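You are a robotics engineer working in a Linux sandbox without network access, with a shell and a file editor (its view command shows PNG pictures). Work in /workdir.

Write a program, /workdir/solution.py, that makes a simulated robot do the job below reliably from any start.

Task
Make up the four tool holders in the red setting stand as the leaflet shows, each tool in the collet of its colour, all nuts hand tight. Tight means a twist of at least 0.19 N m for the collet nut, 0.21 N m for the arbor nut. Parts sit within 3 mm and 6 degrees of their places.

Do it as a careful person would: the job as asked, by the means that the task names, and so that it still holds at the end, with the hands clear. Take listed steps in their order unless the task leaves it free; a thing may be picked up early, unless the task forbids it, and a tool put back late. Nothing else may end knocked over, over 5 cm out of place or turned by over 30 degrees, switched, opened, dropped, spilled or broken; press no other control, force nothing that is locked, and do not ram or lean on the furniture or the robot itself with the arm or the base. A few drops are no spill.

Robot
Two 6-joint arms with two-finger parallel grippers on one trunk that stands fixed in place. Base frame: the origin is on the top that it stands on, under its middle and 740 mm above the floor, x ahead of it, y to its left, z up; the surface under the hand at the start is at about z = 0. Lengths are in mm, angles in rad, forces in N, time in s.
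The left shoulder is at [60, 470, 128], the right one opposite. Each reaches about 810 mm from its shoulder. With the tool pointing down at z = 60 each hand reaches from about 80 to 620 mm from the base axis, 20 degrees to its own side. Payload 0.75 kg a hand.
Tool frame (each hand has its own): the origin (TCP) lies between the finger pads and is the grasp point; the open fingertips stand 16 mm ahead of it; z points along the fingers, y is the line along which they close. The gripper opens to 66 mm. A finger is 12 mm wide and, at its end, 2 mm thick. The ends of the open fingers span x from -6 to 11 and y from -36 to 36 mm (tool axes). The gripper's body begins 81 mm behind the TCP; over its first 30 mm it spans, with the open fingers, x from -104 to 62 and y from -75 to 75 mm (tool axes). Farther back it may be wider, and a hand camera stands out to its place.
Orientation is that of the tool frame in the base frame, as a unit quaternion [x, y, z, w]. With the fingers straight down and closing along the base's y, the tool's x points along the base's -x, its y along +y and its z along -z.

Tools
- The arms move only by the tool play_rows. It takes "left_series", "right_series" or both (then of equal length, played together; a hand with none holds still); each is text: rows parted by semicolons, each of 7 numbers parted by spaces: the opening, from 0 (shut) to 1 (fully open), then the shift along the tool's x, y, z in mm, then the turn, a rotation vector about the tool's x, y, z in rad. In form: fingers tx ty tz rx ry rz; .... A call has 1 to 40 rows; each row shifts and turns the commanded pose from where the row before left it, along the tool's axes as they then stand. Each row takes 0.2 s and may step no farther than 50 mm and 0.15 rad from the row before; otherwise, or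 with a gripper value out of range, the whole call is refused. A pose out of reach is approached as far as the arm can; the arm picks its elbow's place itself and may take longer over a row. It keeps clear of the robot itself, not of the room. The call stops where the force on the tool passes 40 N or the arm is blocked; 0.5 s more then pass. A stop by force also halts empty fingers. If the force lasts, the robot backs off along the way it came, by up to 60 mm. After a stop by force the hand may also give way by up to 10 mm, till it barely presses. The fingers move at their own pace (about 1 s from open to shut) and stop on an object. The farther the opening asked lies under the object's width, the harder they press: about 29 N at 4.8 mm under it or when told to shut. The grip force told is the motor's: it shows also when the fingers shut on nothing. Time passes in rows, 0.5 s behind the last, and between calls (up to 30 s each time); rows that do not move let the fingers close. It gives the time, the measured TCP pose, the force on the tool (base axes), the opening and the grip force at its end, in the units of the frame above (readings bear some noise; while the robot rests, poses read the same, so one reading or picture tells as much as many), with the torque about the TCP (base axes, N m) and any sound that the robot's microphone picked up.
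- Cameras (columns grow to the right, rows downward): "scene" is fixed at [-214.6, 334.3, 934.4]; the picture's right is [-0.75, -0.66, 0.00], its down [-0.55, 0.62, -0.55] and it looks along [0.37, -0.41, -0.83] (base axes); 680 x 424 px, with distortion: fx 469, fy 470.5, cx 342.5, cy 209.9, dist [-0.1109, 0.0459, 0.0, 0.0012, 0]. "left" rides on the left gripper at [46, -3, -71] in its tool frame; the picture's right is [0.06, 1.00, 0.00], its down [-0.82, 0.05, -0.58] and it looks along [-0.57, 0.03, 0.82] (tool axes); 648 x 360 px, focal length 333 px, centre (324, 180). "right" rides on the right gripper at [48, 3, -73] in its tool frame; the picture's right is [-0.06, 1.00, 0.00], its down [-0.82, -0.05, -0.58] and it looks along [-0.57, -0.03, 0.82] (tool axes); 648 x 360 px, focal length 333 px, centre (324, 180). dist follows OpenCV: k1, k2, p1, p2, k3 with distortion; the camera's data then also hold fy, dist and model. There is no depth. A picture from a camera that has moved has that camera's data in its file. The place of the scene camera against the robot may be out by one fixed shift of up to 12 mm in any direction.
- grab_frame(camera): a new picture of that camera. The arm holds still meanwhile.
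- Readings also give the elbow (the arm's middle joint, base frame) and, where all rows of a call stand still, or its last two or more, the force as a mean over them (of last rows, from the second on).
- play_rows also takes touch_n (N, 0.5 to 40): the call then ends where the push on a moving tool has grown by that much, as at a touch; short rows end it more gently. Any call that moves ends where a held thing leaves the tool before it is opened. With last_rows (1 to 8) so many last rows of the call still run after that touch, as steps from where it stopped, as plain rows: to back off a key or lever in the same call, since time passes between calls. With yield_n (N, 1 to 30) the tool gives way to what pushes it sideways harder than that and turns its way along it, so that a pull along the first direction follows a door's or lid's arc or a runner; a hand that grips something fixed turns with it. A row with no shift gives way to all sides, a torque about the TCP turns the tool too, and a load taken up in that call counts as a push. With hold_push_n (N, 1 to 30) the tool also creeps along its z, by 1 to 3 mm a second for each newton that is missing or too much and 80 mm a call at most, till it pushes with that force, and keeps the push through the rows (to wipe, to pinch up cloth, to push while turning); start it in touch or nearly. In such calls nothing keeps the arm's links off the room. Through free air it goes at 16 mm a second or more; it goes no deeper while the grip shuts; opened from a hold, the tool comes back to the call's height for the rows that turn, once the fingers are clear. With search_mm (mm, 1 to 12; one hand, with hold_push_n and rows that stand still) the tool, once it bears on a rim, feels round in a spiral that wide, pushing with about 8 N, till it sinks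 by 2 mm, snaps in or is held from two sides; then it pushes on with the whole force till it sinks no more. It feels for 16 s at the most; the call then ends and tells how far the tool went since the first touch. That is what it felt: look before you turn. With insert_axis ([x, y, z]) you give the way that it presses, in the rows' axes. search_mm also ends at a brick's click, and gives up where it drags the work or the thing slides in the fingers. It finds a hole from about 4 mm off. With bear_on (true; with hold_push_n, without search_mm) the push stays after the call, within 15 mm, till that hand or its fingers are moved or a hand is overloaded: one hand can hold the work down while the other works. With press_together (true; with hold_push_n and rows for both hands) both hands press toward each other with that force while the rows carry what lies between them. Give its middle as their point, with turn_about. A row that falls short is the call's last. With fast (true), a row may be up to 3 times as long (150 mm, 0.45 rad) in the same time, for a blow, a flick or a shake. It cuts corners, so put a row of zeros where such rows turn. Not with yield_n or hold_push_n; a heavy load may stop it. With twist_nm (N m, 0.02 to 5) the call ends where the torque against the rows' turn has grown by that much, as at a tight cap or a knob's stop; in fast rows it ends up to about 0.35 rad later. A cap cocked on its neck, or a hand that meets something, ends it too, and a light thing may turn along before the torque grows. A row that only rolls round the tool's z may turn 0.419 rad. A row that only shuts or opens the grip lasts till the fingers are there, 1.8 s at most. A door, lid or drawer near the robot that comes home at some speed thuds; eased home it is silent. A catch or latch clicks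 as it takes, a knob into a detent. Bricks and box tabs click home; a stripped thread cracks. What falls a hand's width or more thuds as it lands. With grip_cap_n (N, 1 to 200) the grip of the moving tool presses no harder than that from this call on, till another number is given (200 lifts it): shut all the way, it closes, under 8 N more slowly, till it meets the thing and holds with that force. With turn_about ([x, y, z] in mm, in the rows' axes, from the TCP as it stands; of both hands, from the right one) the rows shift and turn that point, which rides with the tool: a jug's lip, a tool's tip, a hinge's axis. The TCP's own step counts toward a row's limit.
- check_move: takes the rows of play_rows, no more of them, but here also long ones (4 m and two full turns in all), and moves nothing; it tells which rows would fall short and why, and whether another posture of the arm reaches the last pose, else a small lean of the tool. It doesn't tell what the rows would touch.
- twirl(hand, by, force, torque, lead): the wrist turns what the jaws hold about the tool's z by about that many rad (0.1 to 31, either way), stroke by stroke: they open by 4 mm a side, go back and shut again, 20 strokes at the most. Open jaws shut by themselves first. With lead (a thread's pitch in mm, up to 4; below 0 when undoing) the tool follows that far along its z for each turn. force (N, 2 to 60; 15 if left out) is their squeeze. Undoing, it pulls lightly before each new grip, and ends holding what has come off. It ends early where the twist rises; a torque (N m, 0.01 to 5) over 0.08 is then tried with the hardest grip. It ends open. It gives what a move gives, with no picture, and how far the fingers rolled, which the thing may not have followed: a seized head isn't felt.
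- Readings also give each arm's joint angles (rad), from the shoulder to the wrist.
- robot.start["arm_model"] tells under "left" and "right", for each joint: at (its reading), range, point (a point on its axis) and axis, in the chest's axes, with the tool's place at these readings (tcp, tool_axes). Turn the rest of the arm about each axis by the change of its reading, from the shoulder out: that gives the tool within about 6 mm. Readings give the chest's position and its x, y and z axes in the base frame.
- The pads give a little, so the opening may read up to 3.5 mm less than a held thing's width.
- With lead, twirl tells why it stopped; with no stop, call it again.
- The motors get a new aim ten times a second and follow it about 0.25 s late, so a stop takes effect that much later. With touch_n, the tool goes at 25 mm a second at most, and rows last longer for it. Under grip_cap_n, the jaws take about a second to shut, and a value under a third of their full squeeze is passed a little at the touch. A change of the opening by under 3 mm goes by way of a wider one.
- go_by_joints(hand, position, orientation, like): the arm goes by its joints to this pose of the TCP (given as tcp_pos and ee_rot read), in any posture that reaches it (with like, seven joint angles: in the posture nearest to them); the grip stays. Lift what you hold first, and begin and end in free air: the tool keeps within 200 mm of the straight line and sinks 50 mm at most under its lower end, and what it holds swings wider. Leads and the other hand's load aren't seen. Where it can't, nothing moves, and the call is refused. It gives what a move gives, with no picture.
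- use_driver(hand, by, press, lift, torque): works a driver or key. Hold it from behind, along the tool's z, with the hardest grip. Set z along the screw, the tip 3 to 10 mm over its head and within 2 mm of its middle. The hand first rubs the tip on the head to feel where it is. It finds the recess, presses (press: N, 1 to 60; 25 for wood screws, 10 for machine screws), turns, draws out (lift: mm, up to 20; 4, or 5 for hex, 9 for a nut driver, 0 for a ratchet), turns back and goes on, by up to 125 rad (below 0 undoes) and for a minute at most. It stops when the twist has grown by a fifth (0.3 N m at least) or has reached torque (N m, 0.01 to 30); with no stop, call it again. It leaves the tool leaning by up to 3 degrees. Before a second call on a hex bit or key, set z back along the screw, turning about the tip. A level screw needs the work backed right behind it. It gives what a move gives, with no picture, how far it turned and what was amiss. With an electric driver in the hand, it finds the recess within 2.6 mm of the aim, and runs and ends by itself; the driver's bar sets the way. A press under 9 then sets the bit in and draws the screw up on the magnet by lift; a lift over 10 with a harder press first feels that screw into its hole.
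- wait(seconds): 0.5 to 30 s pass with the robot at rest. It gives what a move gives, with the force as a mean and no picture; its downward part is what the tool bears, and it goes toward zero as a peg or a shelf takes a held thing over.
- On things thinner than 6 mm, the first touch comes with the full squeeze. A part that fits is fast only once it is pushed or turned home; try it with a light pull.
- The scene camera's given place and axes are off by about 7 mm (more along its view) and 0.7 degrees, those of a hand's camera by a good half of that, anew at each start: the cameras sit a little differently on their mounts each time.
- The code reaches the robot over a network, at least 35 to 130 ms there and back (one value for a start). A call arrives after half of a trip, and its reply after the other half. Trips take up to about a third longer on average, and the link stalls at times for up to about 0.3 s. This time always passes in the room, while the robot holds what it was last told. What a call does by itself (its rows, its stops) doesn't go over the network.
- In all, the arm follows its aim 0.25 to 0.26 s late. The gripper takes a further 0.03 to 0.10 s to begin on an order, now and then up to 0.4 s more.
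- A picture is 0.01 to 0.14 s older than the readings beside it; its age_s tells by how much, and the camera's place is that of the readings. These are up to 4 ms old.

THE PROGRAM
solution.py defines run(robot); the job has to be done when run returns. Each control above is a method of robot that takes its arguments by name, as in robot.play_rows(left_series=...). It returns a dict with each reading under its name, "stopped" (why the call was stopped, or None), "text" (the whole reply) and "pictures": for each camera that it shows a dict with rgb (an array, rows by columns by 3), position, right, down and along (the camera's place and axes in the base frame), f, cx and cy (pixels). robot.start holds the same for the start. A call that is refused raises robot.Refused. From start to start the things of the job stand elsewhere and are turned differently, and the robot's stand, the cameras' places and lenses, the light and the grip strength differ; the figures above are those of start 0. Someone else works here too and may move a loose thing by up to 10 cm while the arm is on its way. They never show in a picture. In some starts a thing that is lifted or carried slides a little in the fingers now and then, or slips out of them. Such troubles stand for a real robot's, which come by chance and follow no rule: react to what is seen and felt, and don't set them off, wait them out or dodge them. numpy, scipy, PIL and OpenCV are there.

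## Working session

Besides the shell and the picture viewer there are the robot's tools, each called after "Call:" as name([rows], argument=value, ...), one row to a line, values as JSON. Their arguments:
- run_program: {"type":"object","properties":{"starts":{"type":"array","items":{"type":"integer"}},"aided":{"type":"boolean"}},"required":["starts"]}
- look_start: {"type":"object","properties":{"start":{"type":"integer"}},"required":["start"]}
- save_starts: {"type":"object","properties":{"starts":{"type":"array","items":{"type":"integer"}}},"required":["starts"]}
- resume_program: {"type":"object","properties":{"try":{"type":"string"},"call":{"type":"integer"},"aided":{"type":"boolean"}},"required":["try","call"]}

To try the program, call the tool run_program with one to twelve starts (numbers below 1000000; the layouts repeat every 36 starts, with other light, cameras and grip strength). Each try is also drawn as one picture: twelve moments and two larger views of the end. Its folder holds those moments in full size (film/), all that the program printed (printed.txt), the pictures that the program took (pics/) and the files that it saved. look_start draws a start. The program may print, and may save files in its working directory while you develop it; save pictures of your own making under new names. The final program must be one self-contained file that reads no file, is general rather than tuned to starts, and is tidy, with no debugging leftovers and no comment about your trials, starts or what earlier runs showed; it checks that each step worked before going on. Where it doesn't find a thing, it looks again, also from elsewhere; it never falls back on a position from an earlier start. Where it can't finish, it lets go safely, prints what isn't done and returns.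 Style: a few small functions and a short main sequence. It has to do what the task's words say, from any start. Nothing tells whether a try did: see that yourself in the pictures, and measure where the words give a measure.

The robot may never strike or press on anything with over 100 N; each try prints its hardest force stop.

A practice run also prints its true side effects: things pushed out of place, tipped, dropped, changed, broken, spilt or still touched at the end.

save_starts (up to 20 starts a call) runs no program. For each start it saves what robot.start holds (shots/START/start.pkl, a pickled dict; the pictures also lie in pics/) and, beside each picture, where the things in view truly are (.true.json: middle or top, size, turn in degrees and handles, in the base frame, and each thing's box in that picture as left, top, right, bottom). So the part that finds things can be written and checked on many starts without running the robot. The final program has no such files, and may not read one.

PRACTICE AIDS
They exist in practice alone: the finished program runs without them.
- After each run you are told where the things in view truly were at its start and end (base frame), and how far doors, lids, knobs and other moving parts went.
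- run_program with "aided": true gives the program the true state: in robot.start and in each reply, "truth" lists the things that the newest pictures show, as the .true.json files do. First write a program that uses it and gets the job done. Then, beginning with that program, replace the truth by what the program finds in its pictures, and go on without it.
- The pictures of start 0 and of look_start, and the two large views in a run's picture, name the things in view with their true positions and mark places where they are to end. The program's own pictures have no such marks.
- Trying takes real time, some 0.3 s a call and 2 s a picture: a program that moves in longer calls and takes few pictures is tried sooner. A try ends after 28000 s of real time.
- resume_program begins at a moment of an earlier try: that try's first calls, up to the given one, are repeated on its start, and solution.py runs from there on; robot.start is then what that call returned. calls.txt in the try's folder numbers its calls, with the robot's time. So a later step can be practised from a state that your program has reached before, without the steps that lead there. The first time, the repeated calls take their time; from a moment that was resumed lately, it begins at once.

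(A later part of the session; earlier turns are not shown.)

Call:
run_program(starts=[18,19,20,21,22,23,24,25,26,27,28,29], aided=true)

```text
start 18: the program ran to its end; ended at 162 s after 141 calls; force stops 0; side effects: none; picture: runs/025_start18/film.png
truly, at the start (base frame, mm): collet chuck middle [169.0, 302.0, 22.0], turned -70.0 degrees; yellow collet middle [367.0, -558.0, 17.0], turned 43.0 degrees; drill middle [435.0, -432.0, 56.0], turned -89.0 degrees; collet chuck middle [384.0, 259.0, 22.0], turned -80.0 degrees; blue collet middle [176.0, -135.0, 17.0], turned 142.0 degrees; reamer middle [432.0, -288.0, 58.0], turned -89.0 degrees; collet chuck middle [209.0, -32.0, 22.0], turned 4.0 degrees; green collet middle [399.0, -150.0, 17.0], turned -7.0 degrees; end mill middle [433.0, -360.0, 50.0], turned -89.0 degrees; brush arbor middle [167.0, 125.0, 22.0], turned -117.0 degrees; spacer sleeve middle [390.0, -286.0, 32.0], turned -111.0 degrees; deburring brush middle [230.0, -333.0, 31.0], turned -89.0 degrees; brush washer middle [318.0, -379.0, 29.0], turned -23.0 degrees; collet nut middle [388.0, -395.0, 35.0], turned -160.0 degrees; collet nut middle [326.0, -306.0, 35.0], turned -60.0 degrees; collet nut middle [318.0, -453.0, 35.0], turned -119.0 degrees
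truly, at the end (base frame, mm): collet chuck middle [169.0, 302.0, 22.0], turned -70.0 degrees; yellow collet middle [367.0, -558.0, 17.0], turned 43.0 degrees; drill middle [435.0, -432.0, 56.0], turned -89.0 degrees; collet chuck middle [384.0, 259.0, 22.0], turned -80.0 degrees; blue collet middle [176.0, -135.0, 17.0], turned 142.0 degrees; reamer middle [432.0, -288.0, 58.0], turned -89.0 degrees; collet chuck middle [209.0, -32.0, 22.0], turned 4.0 degrees; green collet middle [399.0, -150.0, 17.0], turned -7.0 degrees; end mill middle [433.0, -360.0, 50.0], turned -89.0 degrees; brush arbor middle [167.0, 125.0, 22.0], turned -117.0 degrees; spacer sleeve middle [390.0, -286.0, 32.0], turned -111.0 degrees; deburring brush middle [230.0, -333.0, 31.0], turned -89.0 degrees; brush washer middle [318.0, -379.0, 29.0], turned -23.0 degrees; collet nut middle [388.0, -395.0, 35.0], turned -160.0 degrees; collet nut middle [326.0, -306.0, 35.0], turned -60.0 degrees; collet nut middle [318.0, -453.0, 35.0], turned -119.0 degrees
EXC IndexError('list index out of range')

start 19: the program ran to its end; ended at 153 s after 147 calls; force stops 0; side effects: none; picture: runs/025_start19/film.png
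truly, at the start (base frame, mm): collet chuck middle [121.0, 257.0, 22.0], turned -47.0 degrees; yellow collet middle [50.0, -163.0, 17.0], turned 125.0 degrees; drill middle [426.0, -434.0, 56.0], turned -84.0 degrees; collet chuck middle [404.0, 386.0, 22.0], turned -92.0 degrees; blue collet middle [326.0, -209.0, 17.0], turned -130.0 degrees; reamer middle [411.0, -291.0, 58.0], turned -84.0 degrees; collet chuck middle [142.0, -13.0, 22.0], turned 142.0 degrees; green collet middle [595.0, -275.0, 17.0], turned -38.0 degrees; end mill middle [418.0, -363.0, 50.0], turned -84.0 degrees; brush arbor middle [409.0, 267.0, 22.0], turned 122.0 degrees; spacer sleeve middle [206.0, -284.0, 32.0], turned -84.0 degrees; deburring brush middle [213.0, -354.0, 31.0], turned -84.0 degrees; brush washer middle [221.0, -426.0, 29.0], turned -84.0 degrees; collet nut middle [363.0, -313.0, 35.0], turned -173.0 degrees; collet nut middle [299.0, -375.0, 35.0], turned -84.0 degrees; collet nut middle [306.0, -447.0, 35.0], turned -84.0 degrees
truly, at the end (base frame, mm): collet chuck middle [121.0, 257.0, 22.0], turned -47.0 degrees; yellow collet middle [50.0, -163.0, 17.0], turned 125.0 degrees; drill middle [426.0, -434.0, 56.0], turned -84.0 degrees; collet chuck middle [404.0, 386.0, 22.0], turned -92.0 degrees; blue collet middle [326.0, -209.0, 17.0], turned -130.0 degrees; reamer middle [411.0, -291.0, 58.0], turned -84.0 degrees; collet chuck middle [142.0, -13.0, 22.0], turned 142.0 degrees; green collet middle [595.0, -275.0, 17.0], turned -38.0 degrees; end mill middle [418.0, -363.0, 50.0], turned -84.0 degrees; brush arbor middle [409.0, 267.0, 22.0], turned 122.0 degrees; spacer sleeve middle [206.0, -284.0, 32.0], turned -84.0 degrees; deburring brush middle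 [213.0, -354.0, 31.0], turned -84.0 degrees; brush washer middle [221.0, -426.0, 29.0], turned -84.0 degrees; collet nut middle [363.0, -313.0, 35.0], turned -173.0 degrees; collet nut middle [299.0, -375.0, 35.0], turned -84.0 degrees; collet nut middle [306.0, -447.0, 35.0], turned -84.0 degrees
EXC IndexError('list index out of range')

start 20: the program ran to its end; ended at 157 s after 136 calls; force stops 0; side effects: none; picture: runs/025_start20/film.png
truly, at the start (base frame, mm): collet chuck middle [191.0, 170.0, 23.0], turned -14.0 degrees; yellow collet middle [343.0, -31.0, 17.0], turned 32.0 degrees; drill middle [429.0, -452.0, 56.0], turned -91.0 degrees; collet chuck middle [252.0, 406.0, 22.0], turned -81.0 degrees; blue collet middle [245.0, -551.0, 17.0], turned 37.0 degrees; reamer middle [432.0, -308.0, 58.0], turned -91.0 degrees; collet chuck middle [94.0, 176.0, 22.0], turned -50.0 degrees; green collet middle [37.0, -172.0, 17.0], turned 63.0 degrees; end mill middle [430.0, -380.0, 50.0], turned -91.0 degrees; brush arbor middle [348.0, 121.0, 22.0], turned -157.0 degrees; spacer sleeve middle [392.0, -342.0, 32.0], turned 70.0 degrees; deburring brush middle [228.0, -345.0, 31.0], turned -91.0 degrees; brush washer middle [226.0, -418.0, 29.0], turned -91.0 degrees; collet nut middle [312.0, -305.0, 35.0], turned -91.0 degrees; collet nut middle [298.0, -384.0, 35.0], turned -34.0 degrees; collet nut middle [372.0, -431.0, 35.0], turned 24.0 degrees
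truly, at the end (base frame, mm): collet chuck middle [191.0, 170.0, 23.0], turned -14.0 degrees; drill middle [429.0, -452.0, 56.0], turned -91.0 degrees; collet chuck middle [252.0, 406.0, 22.0], turned -81.0 degrees; blue collet middle [245.0, -551.0, 17.0], turned 37.0 degrees; reamer middle [432.0, -308.0, 58.0], turned -91.0 degrees; collet chuck middle [94.0, 176.0, 22.0], turned -50.0 degrees; end mill middle [430.0, -380.0, 50.0], turned -91.0 degrees; brush arbor middle [348.0, 121.0, 22.0], turned -157.0 degrees; spacer sleeve middle [392.0, -342.0, 32.0], turned 70.0 degrees; deburring brush middle [228.0, -345.0, 31.0], turned -91.0 degrees; brush washer middle [226.0, -418.0, 29.0], turned -91.0 degrees; collet nut middle [312.0, -305.0, 35.0], turned -91.0 degrees; collet nut middle [298.0, -384.0, 35.0], turned -34.0 degrees; collet nut middle [372.0, -431.0, 35.0], turned 24.0 degrees; arbor nut middle [225.0, -477.0, 31.0], turned -91.0 degrees; holder carrier middle [275.0, 257.0, 40.0], turned -98.0 degrees
EXC IndexError('list index out of range')

start 21: the program ran to its end; ended at 147 s after 149 calls; force stops 0; side effects: none; picture: runs/025_start21/film.png
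truly, at the start (base frame, mm): collet chuck middle [380.0, 17.0, 22.0], turned 21.0 degrees; yellow collet middle [576.0, -389.0, 17.0], turned 98.0 degrees; drill middle [453.0, -367.0, 56.0], turned -90.0 degrees; collet chuck middle [243.0, 427.0, 23.0], turned -107.0 degrees; blue collet middle [518.0, -435.0, 17.0], turned 58.0 degrees; reamer middle [453.0, -223.0, 58.0], turned -90.0 degrees; collet chuck middle [315.0, 237.0, 22.0], turned 9.0 degrees; end mill middle [453.0, -295.0, 50.0], turned -90.0 degrees; brush arbor middle [398.0, 444.0, 22.0], turned -1.0 degrees; spacer sleeve middle [250.0, -195.0, 32.0], turned -90.0 degrees; deburring brush middle [250.0, -265.0, 31.0], turned -90.0 degrees; brush washer middle [396.0, -341.0, 29.0], turned 140.0 degrees; collet nut middle [355.0, -219.0, 35.0], turned 169.0 degrees; collet nut middle [333.0, -295.0, 35.0], turned -90.0 degrees; collet nut middle [333.0, -367.0, 35.0], turned -90.0 degrees; arbor nut middle [250.0, -397.0, 31.0], turned -90.0 degrees
truly, at the end (base frame, mm): collet chuck middle [380.0, 17.0, 22.0], turned 21.0 degrees; yellow collet middle [576.0, -389.0, 17.0], turned 98.0 degrees; drill middle [453.0, -367.0, 56.0], turned -90.0 degrees; collet chuck middle [243.0, 427.0, 23.0], turned -107.0 degrees; blue collet middle [518.0, -435.0, 17.0], turned 58.0 degrees; reamer middle [453.0, -223.0, 58.0], turned -90.0 degrees; collet chuck middle [315.0, 237.0, 22.0], turned 9.0 degrees; green collet middle [543.0, -310.0, 17.0], turned -39.0 degrees; end mill middle [453.0, -295.0, 50.0], turned -90.0 degrees; brush arbor middle [398.0, 444.0, 22.0], turned -1.0 degrees; spacer sleeve middle [250.0, -195.0, 32.0], turned -90.0 degrees; deburring brush middle [250.0, -265.0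, 31.0], turned -90.0 degrees; brush washer middle [396.0, -341.0, 29.0], turned 140.0 degrees; collet nut middle [355.0, -219.0, 35.0], turned 169.0 degrees; collet nut middle [333.0, -295.0, 35.0], turned -90.0 degrees; collet nut middle [333.0, -367.0, 35.0], turned -90.0 degrees
EXC IndexError('list index out of range')

start 22: the program ran to its end; ended at 143 s after 141 calls; force stops 0; side effects: none; picture: runs/025_start22/film.png
truly, at the start (base frame, mm): collet chuck middle [216.0, 455.0, 22.0], turned 9.0 degrees; yellow collet middle [373.0, -468.0, 17.0], turned -98.0 degrees; drill middle [451.0, -354.0, 56.0], turned -88.0 degrees; collet chuck middle [300.0, 261.0, 22.0], turned -161.0 degrees; blue collet middle [552.0, -170.0, 17.0], turned 96.0 degrees; reamer middle [445.0, -210.0, 58.0], turned -88.0 degrees; collet chuck middle [395.0, 64.0, 22.0], turned -45.0 degrees; green collet middle [531.0, -422.0, 17.0], turned -139.0 degrees; end mill middle [448.0, -282.0, 50.0], turned -88.0 degrees; brush arbor middle [390.0, 464.0, 22.0], turned -4.0 degrees; spacer sleeve middle [241.0, -190.0, 32.0], turned -88.0 degrees; deburring brush middle [247.0, -250.0, 31.0], turned 0.0 degrees; brush washer middle [251.0, -389.0, 29.0], turned 151.0 degrees; collet nut middle [339.0, -246.0, 35.0], turned 3.0 degrees; collet nut middle [395.0, -181.0, 35.0], turned 96.0 degrees; collet nut middle [331.0, -359.0, 35.0], turned -88.0 degrees
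truly, at the end (base frame, mm): collet chuck middle [216.0, 455.0, 22.0], turned 9.0 degrees; yellow collet middle [373.0, -468.0, 17.0], turned -98.0 degrees; drill middle [451.0, -354.0, 56.0], turned -88.0 degrees; collet chuck middle [300.0, 261.0, 22.0], turned -161.0 degrees; blue collet middle [552.0, -170.0, 17.0], turned 96.0 degrees; reamer middle [445.0, -210.0, 58.0], turned -88.0 degrees; collet chuck middle [395.0, 64.0, 22.0], turned -45.0 degrees; green collet middle [531.0, -422.0, 17.0], turned -139.0 degrees; end mill middle [448.0, -282.0, 50.0], turned -88.0 degrees; brush arbor middle [390.0, 464.0, 22.0], turned -4.0 degrees; spacer sleeve middle [241.0, -190.0, 32.0], turned -88.0 degrees; deburring brush middle [247.0, -250.0, 31.0], turned 0.0 degrees; brush washer middle [251.0, -389.0, 29.0], turned 151.0 degrees; collet nut middle [339.0, -246.0, 35.0], turned 3.0 degrees; collet nut middle [395.0, -181.0, 35.0], turned 96.0 degrees; collet nut middle [331.0, -359.0, 35.0], turned -88.0 degrees
EXC IndexError('list index out of range')

start 23: the program ran to its end; ended at 154 s after 140 calls; force stops 0; side effects: none; picture: runs/025_start23/film.png
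truly, at the start (base frame, mm): collet chuck middle [401.0, -15.0, 22.0], turned -12.0 degrees; yellow collet middle [191.0, -486.0, 17.0], turned 97.0 degrees; collet chuck middle [202.0, 411.0, 22.0], turned -84.0 degrees; blue collet middle [77.0, -236.0, 17.0], turned -82.0 degrees; reamer middle [453.0, -223.0, 58.0], turned -90.0 degrees; collet chuck middle [153.0, 142.0, 22.0], turned -67.0 degrees; green collet middle [429.0, 49.0, 17.0], turned -27.0 degrees; brush arbor middle [373.0, 87.0, 22.0], turned 166.0 degrees; spacer sleeve middle [273.0, -187.0, 32.0], turned -167.0 degrees; deburring brush middle [250.0, -265.0, 31.0], turned -90.0 degrees; brush washer middle [405.0, -254.0, 29.0], turned -97.0 degrees; collet nut middle [333.0, -223.0, 35.0], turned -90.0 degrees; collet nut middle [338.0, -309.0, 35.0], turned -99.0 degrees; collet nut middle [333.0, -367.0, 35.0], turned -90.0 degrees; arbor nut middle [250.0, -397.0, 31.0], turned -90.0 degrees; collet board middle [345.0, -295.0, 12.0], turned -90.0 degrees
truly, at the end (base frame, mm): collet chuck middle [401.0, -15.0, 22.0], turned -12.0 degrees; yellow collet middle [191.0, -486.0, 17.0], turned 97.0 degrees; drill middle [453.0, -367.0, 56.0], turned -90.0 degrees; collet chuck middle [202.0, 411.0, 22.0], turned -84.0 degrees; blue collet middle [77.0, -236.0, 17.0], turned -82.0 degrees; reamer middle [453.0, -223.0, 58.0], turned -90.0 degrees; collet chuck middle [153.0, 142.0, 22.0], turned -67.0 degrees; green collet middle [429.0, 49.0, 17.0], turned -27.0 degrees; end mill middle [453.0, -295.0, 50.0], turned -90.0 degrees; brush arbor middle [373.0, 87.0, 22.0], turned 166.0 degrees; spacer sleeve middle [273.0, -187.0, 32.0], turned -167.0 degrees; deburring brush middle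 [250.0, -265.0, 31.0], turned -90.0 degrees; brush washer middle [405.0, -254.0, 29.0], turned -97.0 degrees; collet nut middle [333.0, -223.0, 35.0], turned -90.0 degrees; collet nut middle [338.0, -309.0, 35.0], turned -99.0 degrees; collet nut middle [333.0, -367.0, 35.0], turned -90.0 degrees
EXC IndexError('list index out of range')

start 24: the program ran to its end; ended at 150 s after 142 calls; force stops 0; side effects: none; picture: runs/025_start24/film.png
truly, at the start (base frame, mm): collet chuck middle [284.0, 138.0, 23.0], turned -77.0 degrees; yellow collet middle [462.0, -142.0, 17.0], turned 114.0 degrees; drill middle [453.0, -467.0, 56.0], turned -90.0 degrees; collet chuck middle [314.0, 376.0, 22.0], turned 141.0 degrees; reamer middle [453.0, -323.0, 58.0], turned -90.0 degrees; collet chuck middle [442.0, 137.0, 22.0], turned 102.0 degrees; green collet middle [241.0, -573.0, 17.0], turned 36.0 degrees; end mill middle [453.0, -395.0, 50.0], turned -90.0 degrees; brush arbor middle [149.0, 194.0, 22.0], turned -31.0 degrees; spacer sleeve middle [250.0, -295.0, 32.0], turned -90.0 degrees; deburring brush middle [250.0, -365.0, 31.0], turned -90.0 degrees; brush washer middle [250.0, -438.0, 29.0], turned -90.0 degrees; collet nut middle [333.0, -323.0, 35.0], turned -90.0 degrees; collet nut middle [333.0, -395.0, 35.0], turned -90.0 degrees; collet nut middle [333.0, -467.0, 35.0], turned -90.0 degrees; arbor nut middle [280.0, -501.0, 31.0], turned 11.0 degrees
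truly, at the end (base frame, mm): collet chuck middle [284.0, 138.0, 23.0], turned -77.0 degrees; yellow collet middle [462.0, -142.0, 17.0], turned 114.0 degrees; drill middle [453.0, -467.0, 56.0], turned -90.0 degrees; collet chuck middle [314.0, 376.0, 22.0], turned 141.0 degrees; blue collet middle [115.0, -315.0, 17.0], turned 34.0 degrees; reamer middle [453.0, -323.0, 58.0], turned -90.0 degrees; collet chuck middle [442.0, 137.0, 22.0], turned 102.0 degrees; green collet middle [241.0, -573.0, 17.0], turned 36.0 degrees; end mill middle [453.0, -395.0, 50.0], turned -90.0 degrees; brush arbor middle [149.0, 194.0, 22.0], turned -31.0 degrees; spacer sleeve middle [250.0, -295.0, 32.0], turned -90.0 degrees; deburring brush middle [250.0, -365.0, 31.0], turned -90.0 degrees; brush washer middle [250.0, -438.0, 29.0], turned -90.0 degrees; collet nut middle [333.0, -323.0, 35.0], turned -90.0 degrees; collet nut middle [333.0, -395.0, 35.0], turned -90.0 degrees; collet nut middle [333.0, -467.0, 35.0], turned -90.0 degrees
EXC IndexError('list index out of range')

start 25: the program ran to its end; ended at 136 s after 141 calls; force stops 0; side effects: none; picture: runs/025_start25/film.png
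truly, at the start (base frame, mm): collet chuck middle [447.0, 191.0, 22.0], turned 94.0 degrees; yellow collet middle [310.0, -179.0, 11.0], turned 172.0 degrees; drill middle [457.0, -394.0, 56.0], turned -84.0 degrees; collet chuck middle [167.0, 338.0, 22.0], turned 63.0 degrees; blue collet middle [522.0, -216.0, 17.0], turned 109.0 degrees; reamer middle [443.0, -251.0, 58.0], turned -84.0 degrees; collet chuck middle [365.0, 57.0, 22.0], turned 67.0 degrees; green collet middle [143.0, 7.0, 17.0], turned -75.0 degrees; brush arbor middle [202.0, 81.0, 23.0], turned -17.0 degrees; spacer sleeve middle [342.0, -336.0, 32.0], turned 95.0 degrees; deburring brush middle [245.0, -312.0, 31.0], turned -84.0 degrees; brush washer middle [252.0, -385.0, 29.0], turned -84.0 degrees; collet nut middle [323.0, -262.0, 35.0], turned -84.0 degrees; collet nut middle [403.0, -422.0, 35.0], turned 87.0 degrees; collet nut middle [325.0, -429.0, 35.0], turned -137.0 degrees; arbor nut middle [258.0, -444.0, 31.0], turned -84.0 degrees
truly, at the end (base frame, mm): collet chuck middle [447.0, 191.0, 22.0], turned 94.0 degrees; yellow collet middle [310.0, -179.0, 11.0], turned 172.0 degrees; drill middle [457.0, -394.0, 56.0], turned -84.0 degrees; collet chuck middle [167.0, 338.0, 22.0], turned 63.0 degrees; blue collet middle [522.0, -216.0, 17.0], turned 109.0 degrees; reamer middle [443.0, -251.0, 58.0], turned -84.0 degrees; collet chuck middle [365.0, 57.0, 22.0], turned 67.0 degrees; green collet middle [143.0, 7.0, 17.0], turned -75.0 degrees; end mill middle [450.0, -322.0, 50.0], turned -84.0 degrees; brush arbor middle [202.0, 81.0, 23.0], turned -17.0 degrees; spacer sleeve middle [342.0, -336.0, 32.0], turned 95.0 degrees; deburring brush middle [245.0, -312.0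, 31.0], turned -84.0 degrees; brush washer middle [252.0, -385.0, 29.0], turned -84.0 degrees; collet nut middle [323.0, -262.0, 35.0], turned -84.0 degrees; collet nut middle [403.0, -422.0, 35.0], turned 87.0 degrees; collet nut middle [325.0, -429.0, 35.0], turned -137.0 degrees
EXC IndexError('list index out of range')

start 26: the program ran to its end; ended at 166 s after 149 calls; force stops 0; side effects: none; picture: runs/025_start26/film.png
truly, at the start (base frame, mm): collet chuck middle [140.0, 319.0, 22.0], turned 42.0 degrees; yellow collet middle [389.0, -240.0, 17.0], turned -10.0 degrees; drill middle [459.0, -565.0, 56.0], turned -86.0 degrees; collet chuck middle [207.0, -101.0, 22.0], turned 6.0 degrees; blue collet middle [299.0, -721.0, 17.0], turned 55.0 degrees; reamer middle [450.0, -421.0, 58.0], turned -86.0 degrees; collet chuck middle [136.0, 135.0, 22.0], turned -61.0 degrees; green collet middle [162.0, -333.0, 17.0], turned -3.0 degrees; end mill middle [455.0, -493.0, 50.0], turned -86.0 degrees; brush arbor middle [365.0, 121.0, 22.0], turned -167.0 degrees; spacer sleeve middle [373.0, -407.0, 32.0], turned -91.0 degrees; deburring brush middle [250.0, -476.0, 31.0], turned -86.0 degrees; brush washer middle [255.0, -549.0, 29.0], turned -86.0 degrees; collet nut middle [402.0, -484.0, 35.0], turned -25.0 degrees; collet nut middle [335.0, -501.0, 35.0], turned -86.0 degrees; collet nut middle [364.0, -565.0, 35.0], turned 45.0 degrees
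truly, at the end (base frame, mm): collet chuck middle [140.0, 319.0, 22.0], turned 42.0 degrees; yellow collet middle [389.0, -240.0, 17.0], turned -10.0 degrees; drill middle [459.0, -565.0, 56.0], turned -86.0 degrees; collet chuck middle [207.0, -101.0, 22.0], turned 6.0 degrees; blue collet middle [299.0, -721.0, 17.0], turned 55.0 degrees; reamer middle [450.0, -421.0, 58.0], turned -86.0 degrees; collet chuck middle [136.0, 135.0, 22.0], turned -61.0 degrees; green collet middle [162.0, -333.0, 17.0], turned -3.0 degrees; end mill middle [455.0, -493.0, 50.0], turned -86.0 degrees; brush arbor middle [365.0, 121.0, 22.0], turned -167.0 degrees; spacer sleeve middle [373.0, -407.0, 32.0], turned -91.0 degrees; deburring brush middle [250.0, -476.0, 31.0], turned -86.0 degrees; brush washer middle [255.0, -549.0, 29.0], turned -86.0 degrees; collet nut middle [402.0, -484.0, 35.0], turned -25.0 degrees; collet nut middle [335.0, -501.0, 35.0], turned -86.0 degrees; collet nut middle [364.0, -565.0, 35.0], turned 45.0 degrees
EXC IndexError('list index out of range')

start 27: the program ran to its end; ended at 152 s after 153 calls; force stops 0; side effects: none; picture: runs/025_start27/film.png
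truly, at the start (base frame, mm): collet chuck middle [46.0, 194.0, 23.0], turned 37.0 degrees; yellow collet middle [341.0, -639.0, 17.0], turned 13.0 degrees; drill middle [453.0, -567.0, 56.0], turned -90.0 degrees; collet chuck middle [50.0, 113.0, 22.0], turned -67.0 degrees; blue collet middle [648.0, -503.0, 17.0], turned -156.0 degrees; reamer middle [453.0, -423.0, 58.0], turned -90.0 degrees; collet chuck middle [374.0, -37.0, 22.0], turned -57.0 degrees; green collet middle [97.0, -273.0, 17.0], turned 30.0 degrees; end mill middle [453.0, -495.0, 50.0], turned -90.0 degrees; brush arbor middle [113.0, -152.0, 23.0], turned 151.0 degrees; spacer sleeve middle [250.0, -395.0, 32.0], turned -90.0 degrees; deburring brush middle [250.0, -465.0, 31.0], turned -90.0 degrees; brush washer middle [397.0, -534.0, 29.0], turned 27.0 degrees; collet nut middle [333.0, -423.0, 35.0], turned -90.0 degrees; collet nut middle [333.0, -495.0, 35.0], turned -90.0 degrees; collet nut middle [333.0, -567.0, 35.0], turned -90.0 degrees
truly, at the end (base frame, mm): collet chuck middle [46.0, 194.0, 23.0], turned 37.0 degrees; yellow collet middle [341.0, -639.0, 17.0], turned 13.0 degrees; drill middle [453.0, -567.0, 56.0], turned -90.0 degrees; collet chuck middle [50.0, 113.0, 22.0], turned -67.0 degrees; blue collet middle [648.0, -503.0, 17.0], turned -156.0 degrees; reamer middle [453.0, -423.0, 58.0], turned -90.0 degrees; collet chuck middle [374.0, -37.0, 22.0], turned -57.0 degrees; green collet middle [97.0, -273.0, 17.0], turned 30.0 degrees; end mill middle [453.0, -495.0, 50.0], turned -90.0 degrees; brush arbor middle [113.0, -152.0, 23.0], turned 151.0 degrees; spacer sleeve middle [250.0, -395.0, 32.0], turned -90.0 degrees; deburring brush middle [250.0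, -465.0, 31.0], turned -90.0 degrees; brush washer middle [397.0, -534.0, 29.0], turned 27.0 degrees; collet nut middle [333.0, -423.0, 35.0], turned -90.0 degrees; collet nut middle [333.0, -495.0, 35.0], turned -90.0 degrees; collet nut middle [333.0, -567.0, 35.0], turned -90.0 degrees
EXC IndexError('list index out of range')

start 28: the program ran to its end; ended at 153 s after 145 calls; force stops 0; side effects: none; picture: runs/025_start28/film.png
truly, at the start (base frame, mm): collet chuck middle [162.0, 57.0, 22.0], turned -96.0 degrees; yellow collet middle [131.0, -125.0, 17.0], turned 175.0 degrees; drill middle [449.0, -490.0, 56.0], turned -89.0 degrees; collet chuck middle [337.0, 75.0, 20.0], turned -155.0 degrees; reamer middle [447.0, -346.0, 58.0], turned -89.0 degrees; collet chuck middle [175.0, 227.0, 22.0], turned 106.0 degrees; end mill middle [448.0, -418.0, 50.0], turned -89.0 degrees; brush arbor middle [376.0, 184.0, 22.0], turned -99.0 degrees; spacer sleeve middle [244.0, -321.0, 32.0], turned -89.0 degrees; deburring brush middle [245.0, -391.0, 31.0], turned -89.0 degrees; brush washer middle [246.0, -464.0, 29.0], turned -89.0 degrees; collet nut middle [327.0, -348.0, 35.0], turned -89.0 degrees; collet nut middle [328.0, -420.0, 35.0], turned -89.0 degrees; collet nut middle [343.0, -505.0, 35.0], turned -65.0 degrees; arbor nut middle [247.0, -523.0, 31.0], turned -89.0 degrees; collet board middle [340.0, -420.0, 12.0], turned -89.0 degrees
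truly, at the end (base frame, mm): collet chuck middle [162.0, 57.0, 22.0], turned -96.0 degrees; yellow collet middle [131.0, -125.0, 17.0], turned 175.0 degrees; drill middle [449.0, -490.0, 56.0], turned -89.0 degrees; collet chuck middle [337.0, 75.0, 20.0], turned -155.0 degrees; reamer middle [447.0, -346.0, 58.0], turned -89.0 degrees; collet chuck middle [175.0, 227.0, 22.0], turned 106.0 degrees; end mill middle [448.0, -418.0, 50.0], turned -89.0 degrees; brush arbor middle [376.0, 184.0, 22.0], turned -99.0 degrees; spacer sleeve middle [244.0, -321.0, 32.0], turned -89.0 degrees; deburring brush middle [245.0, -391.0, 31.0], turned -89.0 degrees; brush washer middle [246.0, -464.0, 29.0], turned -89.0 degrees; collet nut middle [327.0, -348.0, 35.0], turned -89.0 degrees; collet nut middle [328.0, -420.0, 35.0], turned -89.0 degrees; collet nut middle [343.0, -505.0, 35.0], turned -65.0 degrees; arbor nut middle [247.0, -523.0, 31.0], turned -89.0 degrees; collet board middle [340.0, -420.0, 12.0], turned -89.0 degrees
EXC IndexError('list index out of range')

start 29: the program ran to its end; ended at 140 s after 140 calls; force stops 0; side effects: none; picture: runs/025_start29/film.png
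truly, at the start (base frame, mm): collet chuck middle [387.0, 278.0, 22.0], turned -140.0 degrees; yellow collet middle [383.0, -179.0, 17.0], turned 36.0 degrees; drill middle [453.0, -467.0, 56.0], turned -90.0 degrees; collet chuck middle [240.0, 328.0, 73.0], turned -85.0 degrees; blue collet middle [370.0, -558.0, 17.0], turned 134.0 degrees; reamer middle [453.0, -323.0, 58.0], turned -90.0 degrees; collet chuck middle [96.0, 330.0, 22.0], turned -161.0 degrees; green collet middle [400.0, -56.0, 17.0], turned 169.0 degrees; end mill middle [453.0, -395.0, 50.0], turned -90.0 degrees; brush arbor middle [144.0, 237.0, 22.0], turned 101.0 degrees; spacer sleeve middle [230.0, -299.0, 32.0], turned -9.0 degrees; deburring brush middle [250.0, -365.0, 31.0], turned -90.0 degrees; brush washer middle [250.0, -438.0, 29.0], turned -90.0 degrees; collet nut middle [333.0, -323.0, 35.0], turned -90.0 degrees; collet nut middle [339.0, -467.0, 35.0], turned 100.0 degrees; collet nut middle [402.0, -371.0, 35.0], turned -74.0 degrees
truly, at the end (base frame, mm): collet chuck middle [387.0, 278.0, 22.0], turned -140.0 degrees; yellow collet middle [383.0, -179.0, 17.0], turned 36.0 degrees; drill middle [453.0, -467.0, 56.0], turned -90.0 degrees; collet chuck middle [240.0, 328.0, 73.0], turned -85.0 degrees; blue collet middle [370.0, -558.0, 17.0], turned 134.0 degrees; collet chuck middle [96.0, 330.0, 22.0], turned -161.0 degrees; green collet middle [400.0, -56.0, 17.0], turned 169.0 degrees; end mill middle [453.0, -395.0, 50.0], turned -90.0 degrees; brush arbor middle [144.0, 237.0, 22.0], turned 101.0 degrees; deburring brush middle [250.0, -365.0, 31.0], turned -90.0 degrees; brush washer middle [250.0, -438.0, 29.0], turned -90.0 degrees; collet nut middle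 [339.0, -467.0, 35.0], turned 100.0 degrees; collet nut middle [402.0, -371.0, 35.0], turned -74.0 degrees; arbor nut middle [250.0, -497.0, 31.0], turned -90.0 degrees; collet board middle [345.0, -395.0, 12.0], turned -90.0 degrees
EXC IndexError('list index out of range')
```

```bash
cd /workdir && tail -30 runs/025_start18/log.txt && cat dev/hooks.py && cat dev/r9.py && wc -l src/*.py
```

```text
[ 162.2 c141 p32] found collet nut 0.62 [ 327.82 -306.31   34.76] [-0. -0.  1.]
[ 162.2 c141 p32] found chuck 0.62 [385.66 260.28  23.19] [ 0.18 -0.98  0.  ]
[ 162.2 c141 p32] found yellow collet 0.57 [ 367.89 -558.14   16.84] [ 0. -0.  1.]
[ 162.2 c141 p32] found spacer 0.56 [ 392.4  -286.27   31.7 ] [-0. -0.  1.]
[ 162.2 c141 p32] found collet nut 0.56 [ 388.6  -395.62   34.71] [-0. -0.  1.]
[ 162.2 c141 p32] found green collet 0.55 [ 402.71 -151.06   16.82] [-0.  0.  1.]
[ 162.2 c141 p32] found reamer 0.35 [ 435.14 -286.41   57.89] [0.   0.01 1.  ]
[ 162.2 c141 p32] []
[ 162.2 c141 p32] Traceback (most recent call last):
  File "solution.py", line 2323, in run
    try: f(Spy(robot))
         ~^^^^^^^^^^^^
  File "solution.py", line 2246, in run
    if persist(cell, 3, prepare):
       ~~~~~~~^^^^^^^^^^^^^^^^^^
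  File "solution.py", line 2185, in persist
    if step(cell, *arguments):
       ~~~~^^^^^^^^^^^^^^^^^^
  File "solution.py", line 2199, in prepare
    checkpoint(cell, "survey")
    ~~~~~~~~~~^^^^^^^^^^^^^^^^
  File "solution.py", line 2311, in checkpoint
    _P(open('ck_%s.pkl'%name,'wb')).dump((cell,_CALLS[0],_N[0],_T[0])); dbg('CHECKPOINT',name,'call',_CALLS[0])
    ~~~~~~~~~~~~~~~~~~~~~~~~~~~~~~~~~~~~^^^^^^^^^^^^^^^^^^^^^^^^^^^^^^
  File "solution.py", line 2308, in persistent_id
    return ('s',own[0]) if own else ('g',[k for k,v in globals().items() if v is o][0])
                                         ~~~~~~~~~~~~~~~~~~~~~~~~~~~~~~~~~~~~~~~~~~^^^
IndexError: list index out of range

[ 162.2 c141 p32] END cpu 44
# ---- development hooks
import pickle as _pk, time as _time, os as _os
np.set_printoptions(suppress=True, linewidth=200, precision=2)
_LOG=open('log.txt','w'); _T=[0.0]; _N=[0]; _CALLS=[0]; _TRUTH=[None]; _MOV=[]
_HL=open('held.txt','w'); _ARMS=[]
_init=Arm.__init__
def init(s,*a): _init(s,*a); _ARMS.append(s)
Arm.__init__=init
def dbg(*a):
    print('[%6.1f c%d p%d]'%(_T[0],_CALLS[0],_N[0]),*a,file=_LOG,flush=True)
class Spy:
    def __init__(s,robot): s._r=robot; s.start=robot.start; s.Refused=robot.Refused; _TRUTH[0]=robot.start.get('truth')
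    def __getattr__(s,name):
        f=getattr(s._r,name)
        def call(**kw):
            r=f(**kw); _CALLS[0]+=1; _T[0]=r.get('t',_T[0])
            if r.get('truth'): _TRUTH[0]=r['truth']
            if name=='check_move':
                if 'every row is in reach' not in r['text']: dbg('  CHECK',r['text'][:300].replace('\n',' '))
                return r
            for arm in _ARMS:
                if arm.held is not None and name!='grab_frame' and _TRUTH[0]:
                    q=np.delete(r[arm.side+'_joint angles'],2)*[-arm.sign,1,1,-arm.sign,1,-arm.sign]; b=arm.held.at(arm.tool_at(q+arm.offsets)@arm.in_hand)
                    T=[t for t in _TRUTH[0] if tname(t)==b.name]; t=min(T,key=lambda t:length(t['centre']-b.centre)) if T else None
                    print('[%6.1f c%d]'%(_T[0],_CALLS[0]),name,b.name,b.centre.round(1),'%.1f'%np.degrees(np.arccos(b.axis[2])),'true',t and (t['centre'],t['tilt']),'gap',r[arm.side+'_finger_gap'],'F',r[arm.side+'_wrist_force'],file=_HL,flush=True)
            if name not in ('grab_frame','go_by_joints') and (name!='play_rows' or 'hold_push_n' in kw or r['stopped'] or 'out of reach' in r['text']):
                side=kw.get('hand') or ('left' if 'left_series' in kw else 'right')
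                dbg('  CALL',name,[k for k in kw if 'series' not in k],'stopped',r['stopped'],'|',short(r,side))
            elif name=='play_rows' and ('ound' in r['text'] or 'heard' in r['text']): dbg('  SOUND',short(r,'left' if 'left_series' in kw else 'right'))
            return r
        return call
def short(r,side):
    keep=[l for l in r['text'].split('\n') if not l.startswith(('left_','right_','chest','t:','stops so','stopped')) and 'joints allow' not in l]
    return ' '.join(keep)[:420]+' F%s T%s gap %s'%(r.get(side+'_wrist_force'),r.get(side+'_ft_torque'),r.get(side+'_finger_gap'))
_look=Arm.look
def look(s):
    v=_look(s); v.n=_N[0]; _N[0]+=1
    _os.makedirs('v',exist_ok=True); cv2.imwrite('v/%03d.png'%v.n,v.rgb[...,::-1])
    _pk.dump(dict(side=s.side,reading=v.reading,gap=v.gap,errors=s.errors,built_mount=s.built_mount,shoulder=s.built_shoulder,grey=s.lens.grey,truth=_TRUTH[0],t=_T[0],call=_CALLS[0],
                  held=None if s.held is None else (s.held.name,s.in_hand)),open('v/%03d.pkl'%v.n,'wb'))
    return v
Arm.look=look
_follow=Arm.follow
def follow(s,path,free=True,**kw):
    q0=s.reading; r=_follow(s,path,free,**kw)
    _MOV.append((s.side,q0,np.array(path)-s.offsets,s.command.copy(),s.reading,s.bias.copy(),free,None if s.held is None else (s.held.name,s.held.at(s.in_hand).centre))); return r
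Arm.follow=follow
_fit=fit_edges
def save(name,obj): _pk.dump(obj,open(name+'.pkl','wb'))
class _P(_pk.Pickler):
    def persistent_id(s,o):
        if isinstance(o,type) and globals().get(o.__name__) is o: return ('g',o.__name__)
        if isinstance(o,Spy): return ('r',)
        if isinstance(o,Solid):
            own=[k for k in KINDS if KINDS[k].solid is o]
            return ('s',own[0]) if own else ('g',[k for k,v in globals().items() if v is o][0])
def checkpoint(cell,name):
    save('cal',([a.errors for a in cell.arms],cell.stand,[(s[0].side,)+s[1:] for s in cell.sightings],[a.lens.grey for a in cell.arms])); dbg([n for n in KINDS if cell.missing(n)])
    _P(open('ck_%s.pkl'%name,'wb')).dump((cell,_CALLS[0],_N[0],_T[0])); dbg('CHECKPOINT',name,'call',_CALLS[0])
def restore(robot,path):
    class U(_pk.Unpickler):
        def persistent_load(s,p): return globals()[p[1]] if p[0]=='g' else robot if p[0]=='r' else KINDS[p[1]].solid
    cell,_CALLS[0],_N[0],_T[0]=U(open(path,'rb')).load(); return cell
def tr(*names):
    for t in _TRUTH[0] or []:
        if any(n in t['name'] for n in names): dbg('   TRUE',t['name'],t['centre'],'yaw',t['yaw'],'tilt',t['tilt'],t.get('foot_top_z'))

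def guarded(f):
    def run(robot):
        import traceback
        try: f(Spy(robot))
        except Exception as e:
            dbg(traceback.format_exc()); print('EXC',repr(e)[:100])
        save('mov',_MOV); dbg('END cpu %.0f'%_time.process_time())
    return run
def trn(thing):
    T=[t for t in _TRUTH[0] or [] if tname(t)==thing.name]
    if T:
        t=min(T,key=lambda t:length(np.array(t['centre'])-thing.centre)); dbg('   TRUE',t['name'],t['centre'],'yaw',t['yaw'],'tilt',t['tilt'],t.get('foot_top_z'))

def tname(t): return {'collet chuck':'chuck','brush arbor':'arbor','spacer sleeve':'spacer','deburring brush':'brush','brush washer':'washer'}.get(t['name'],t['name'])
run=guarded(run)
   102 src/a_geometry.py
   231 src/b_solids.py
   224 src/c_vision.py
   221 src/d_arm.py
   186 src/e_room.py
   284 src/f_cell.py
    95 src/g_find.py
   241 src/h_parts.py
   171 src/i_plan.py
   497 src/j_work.py
  2252 total
```

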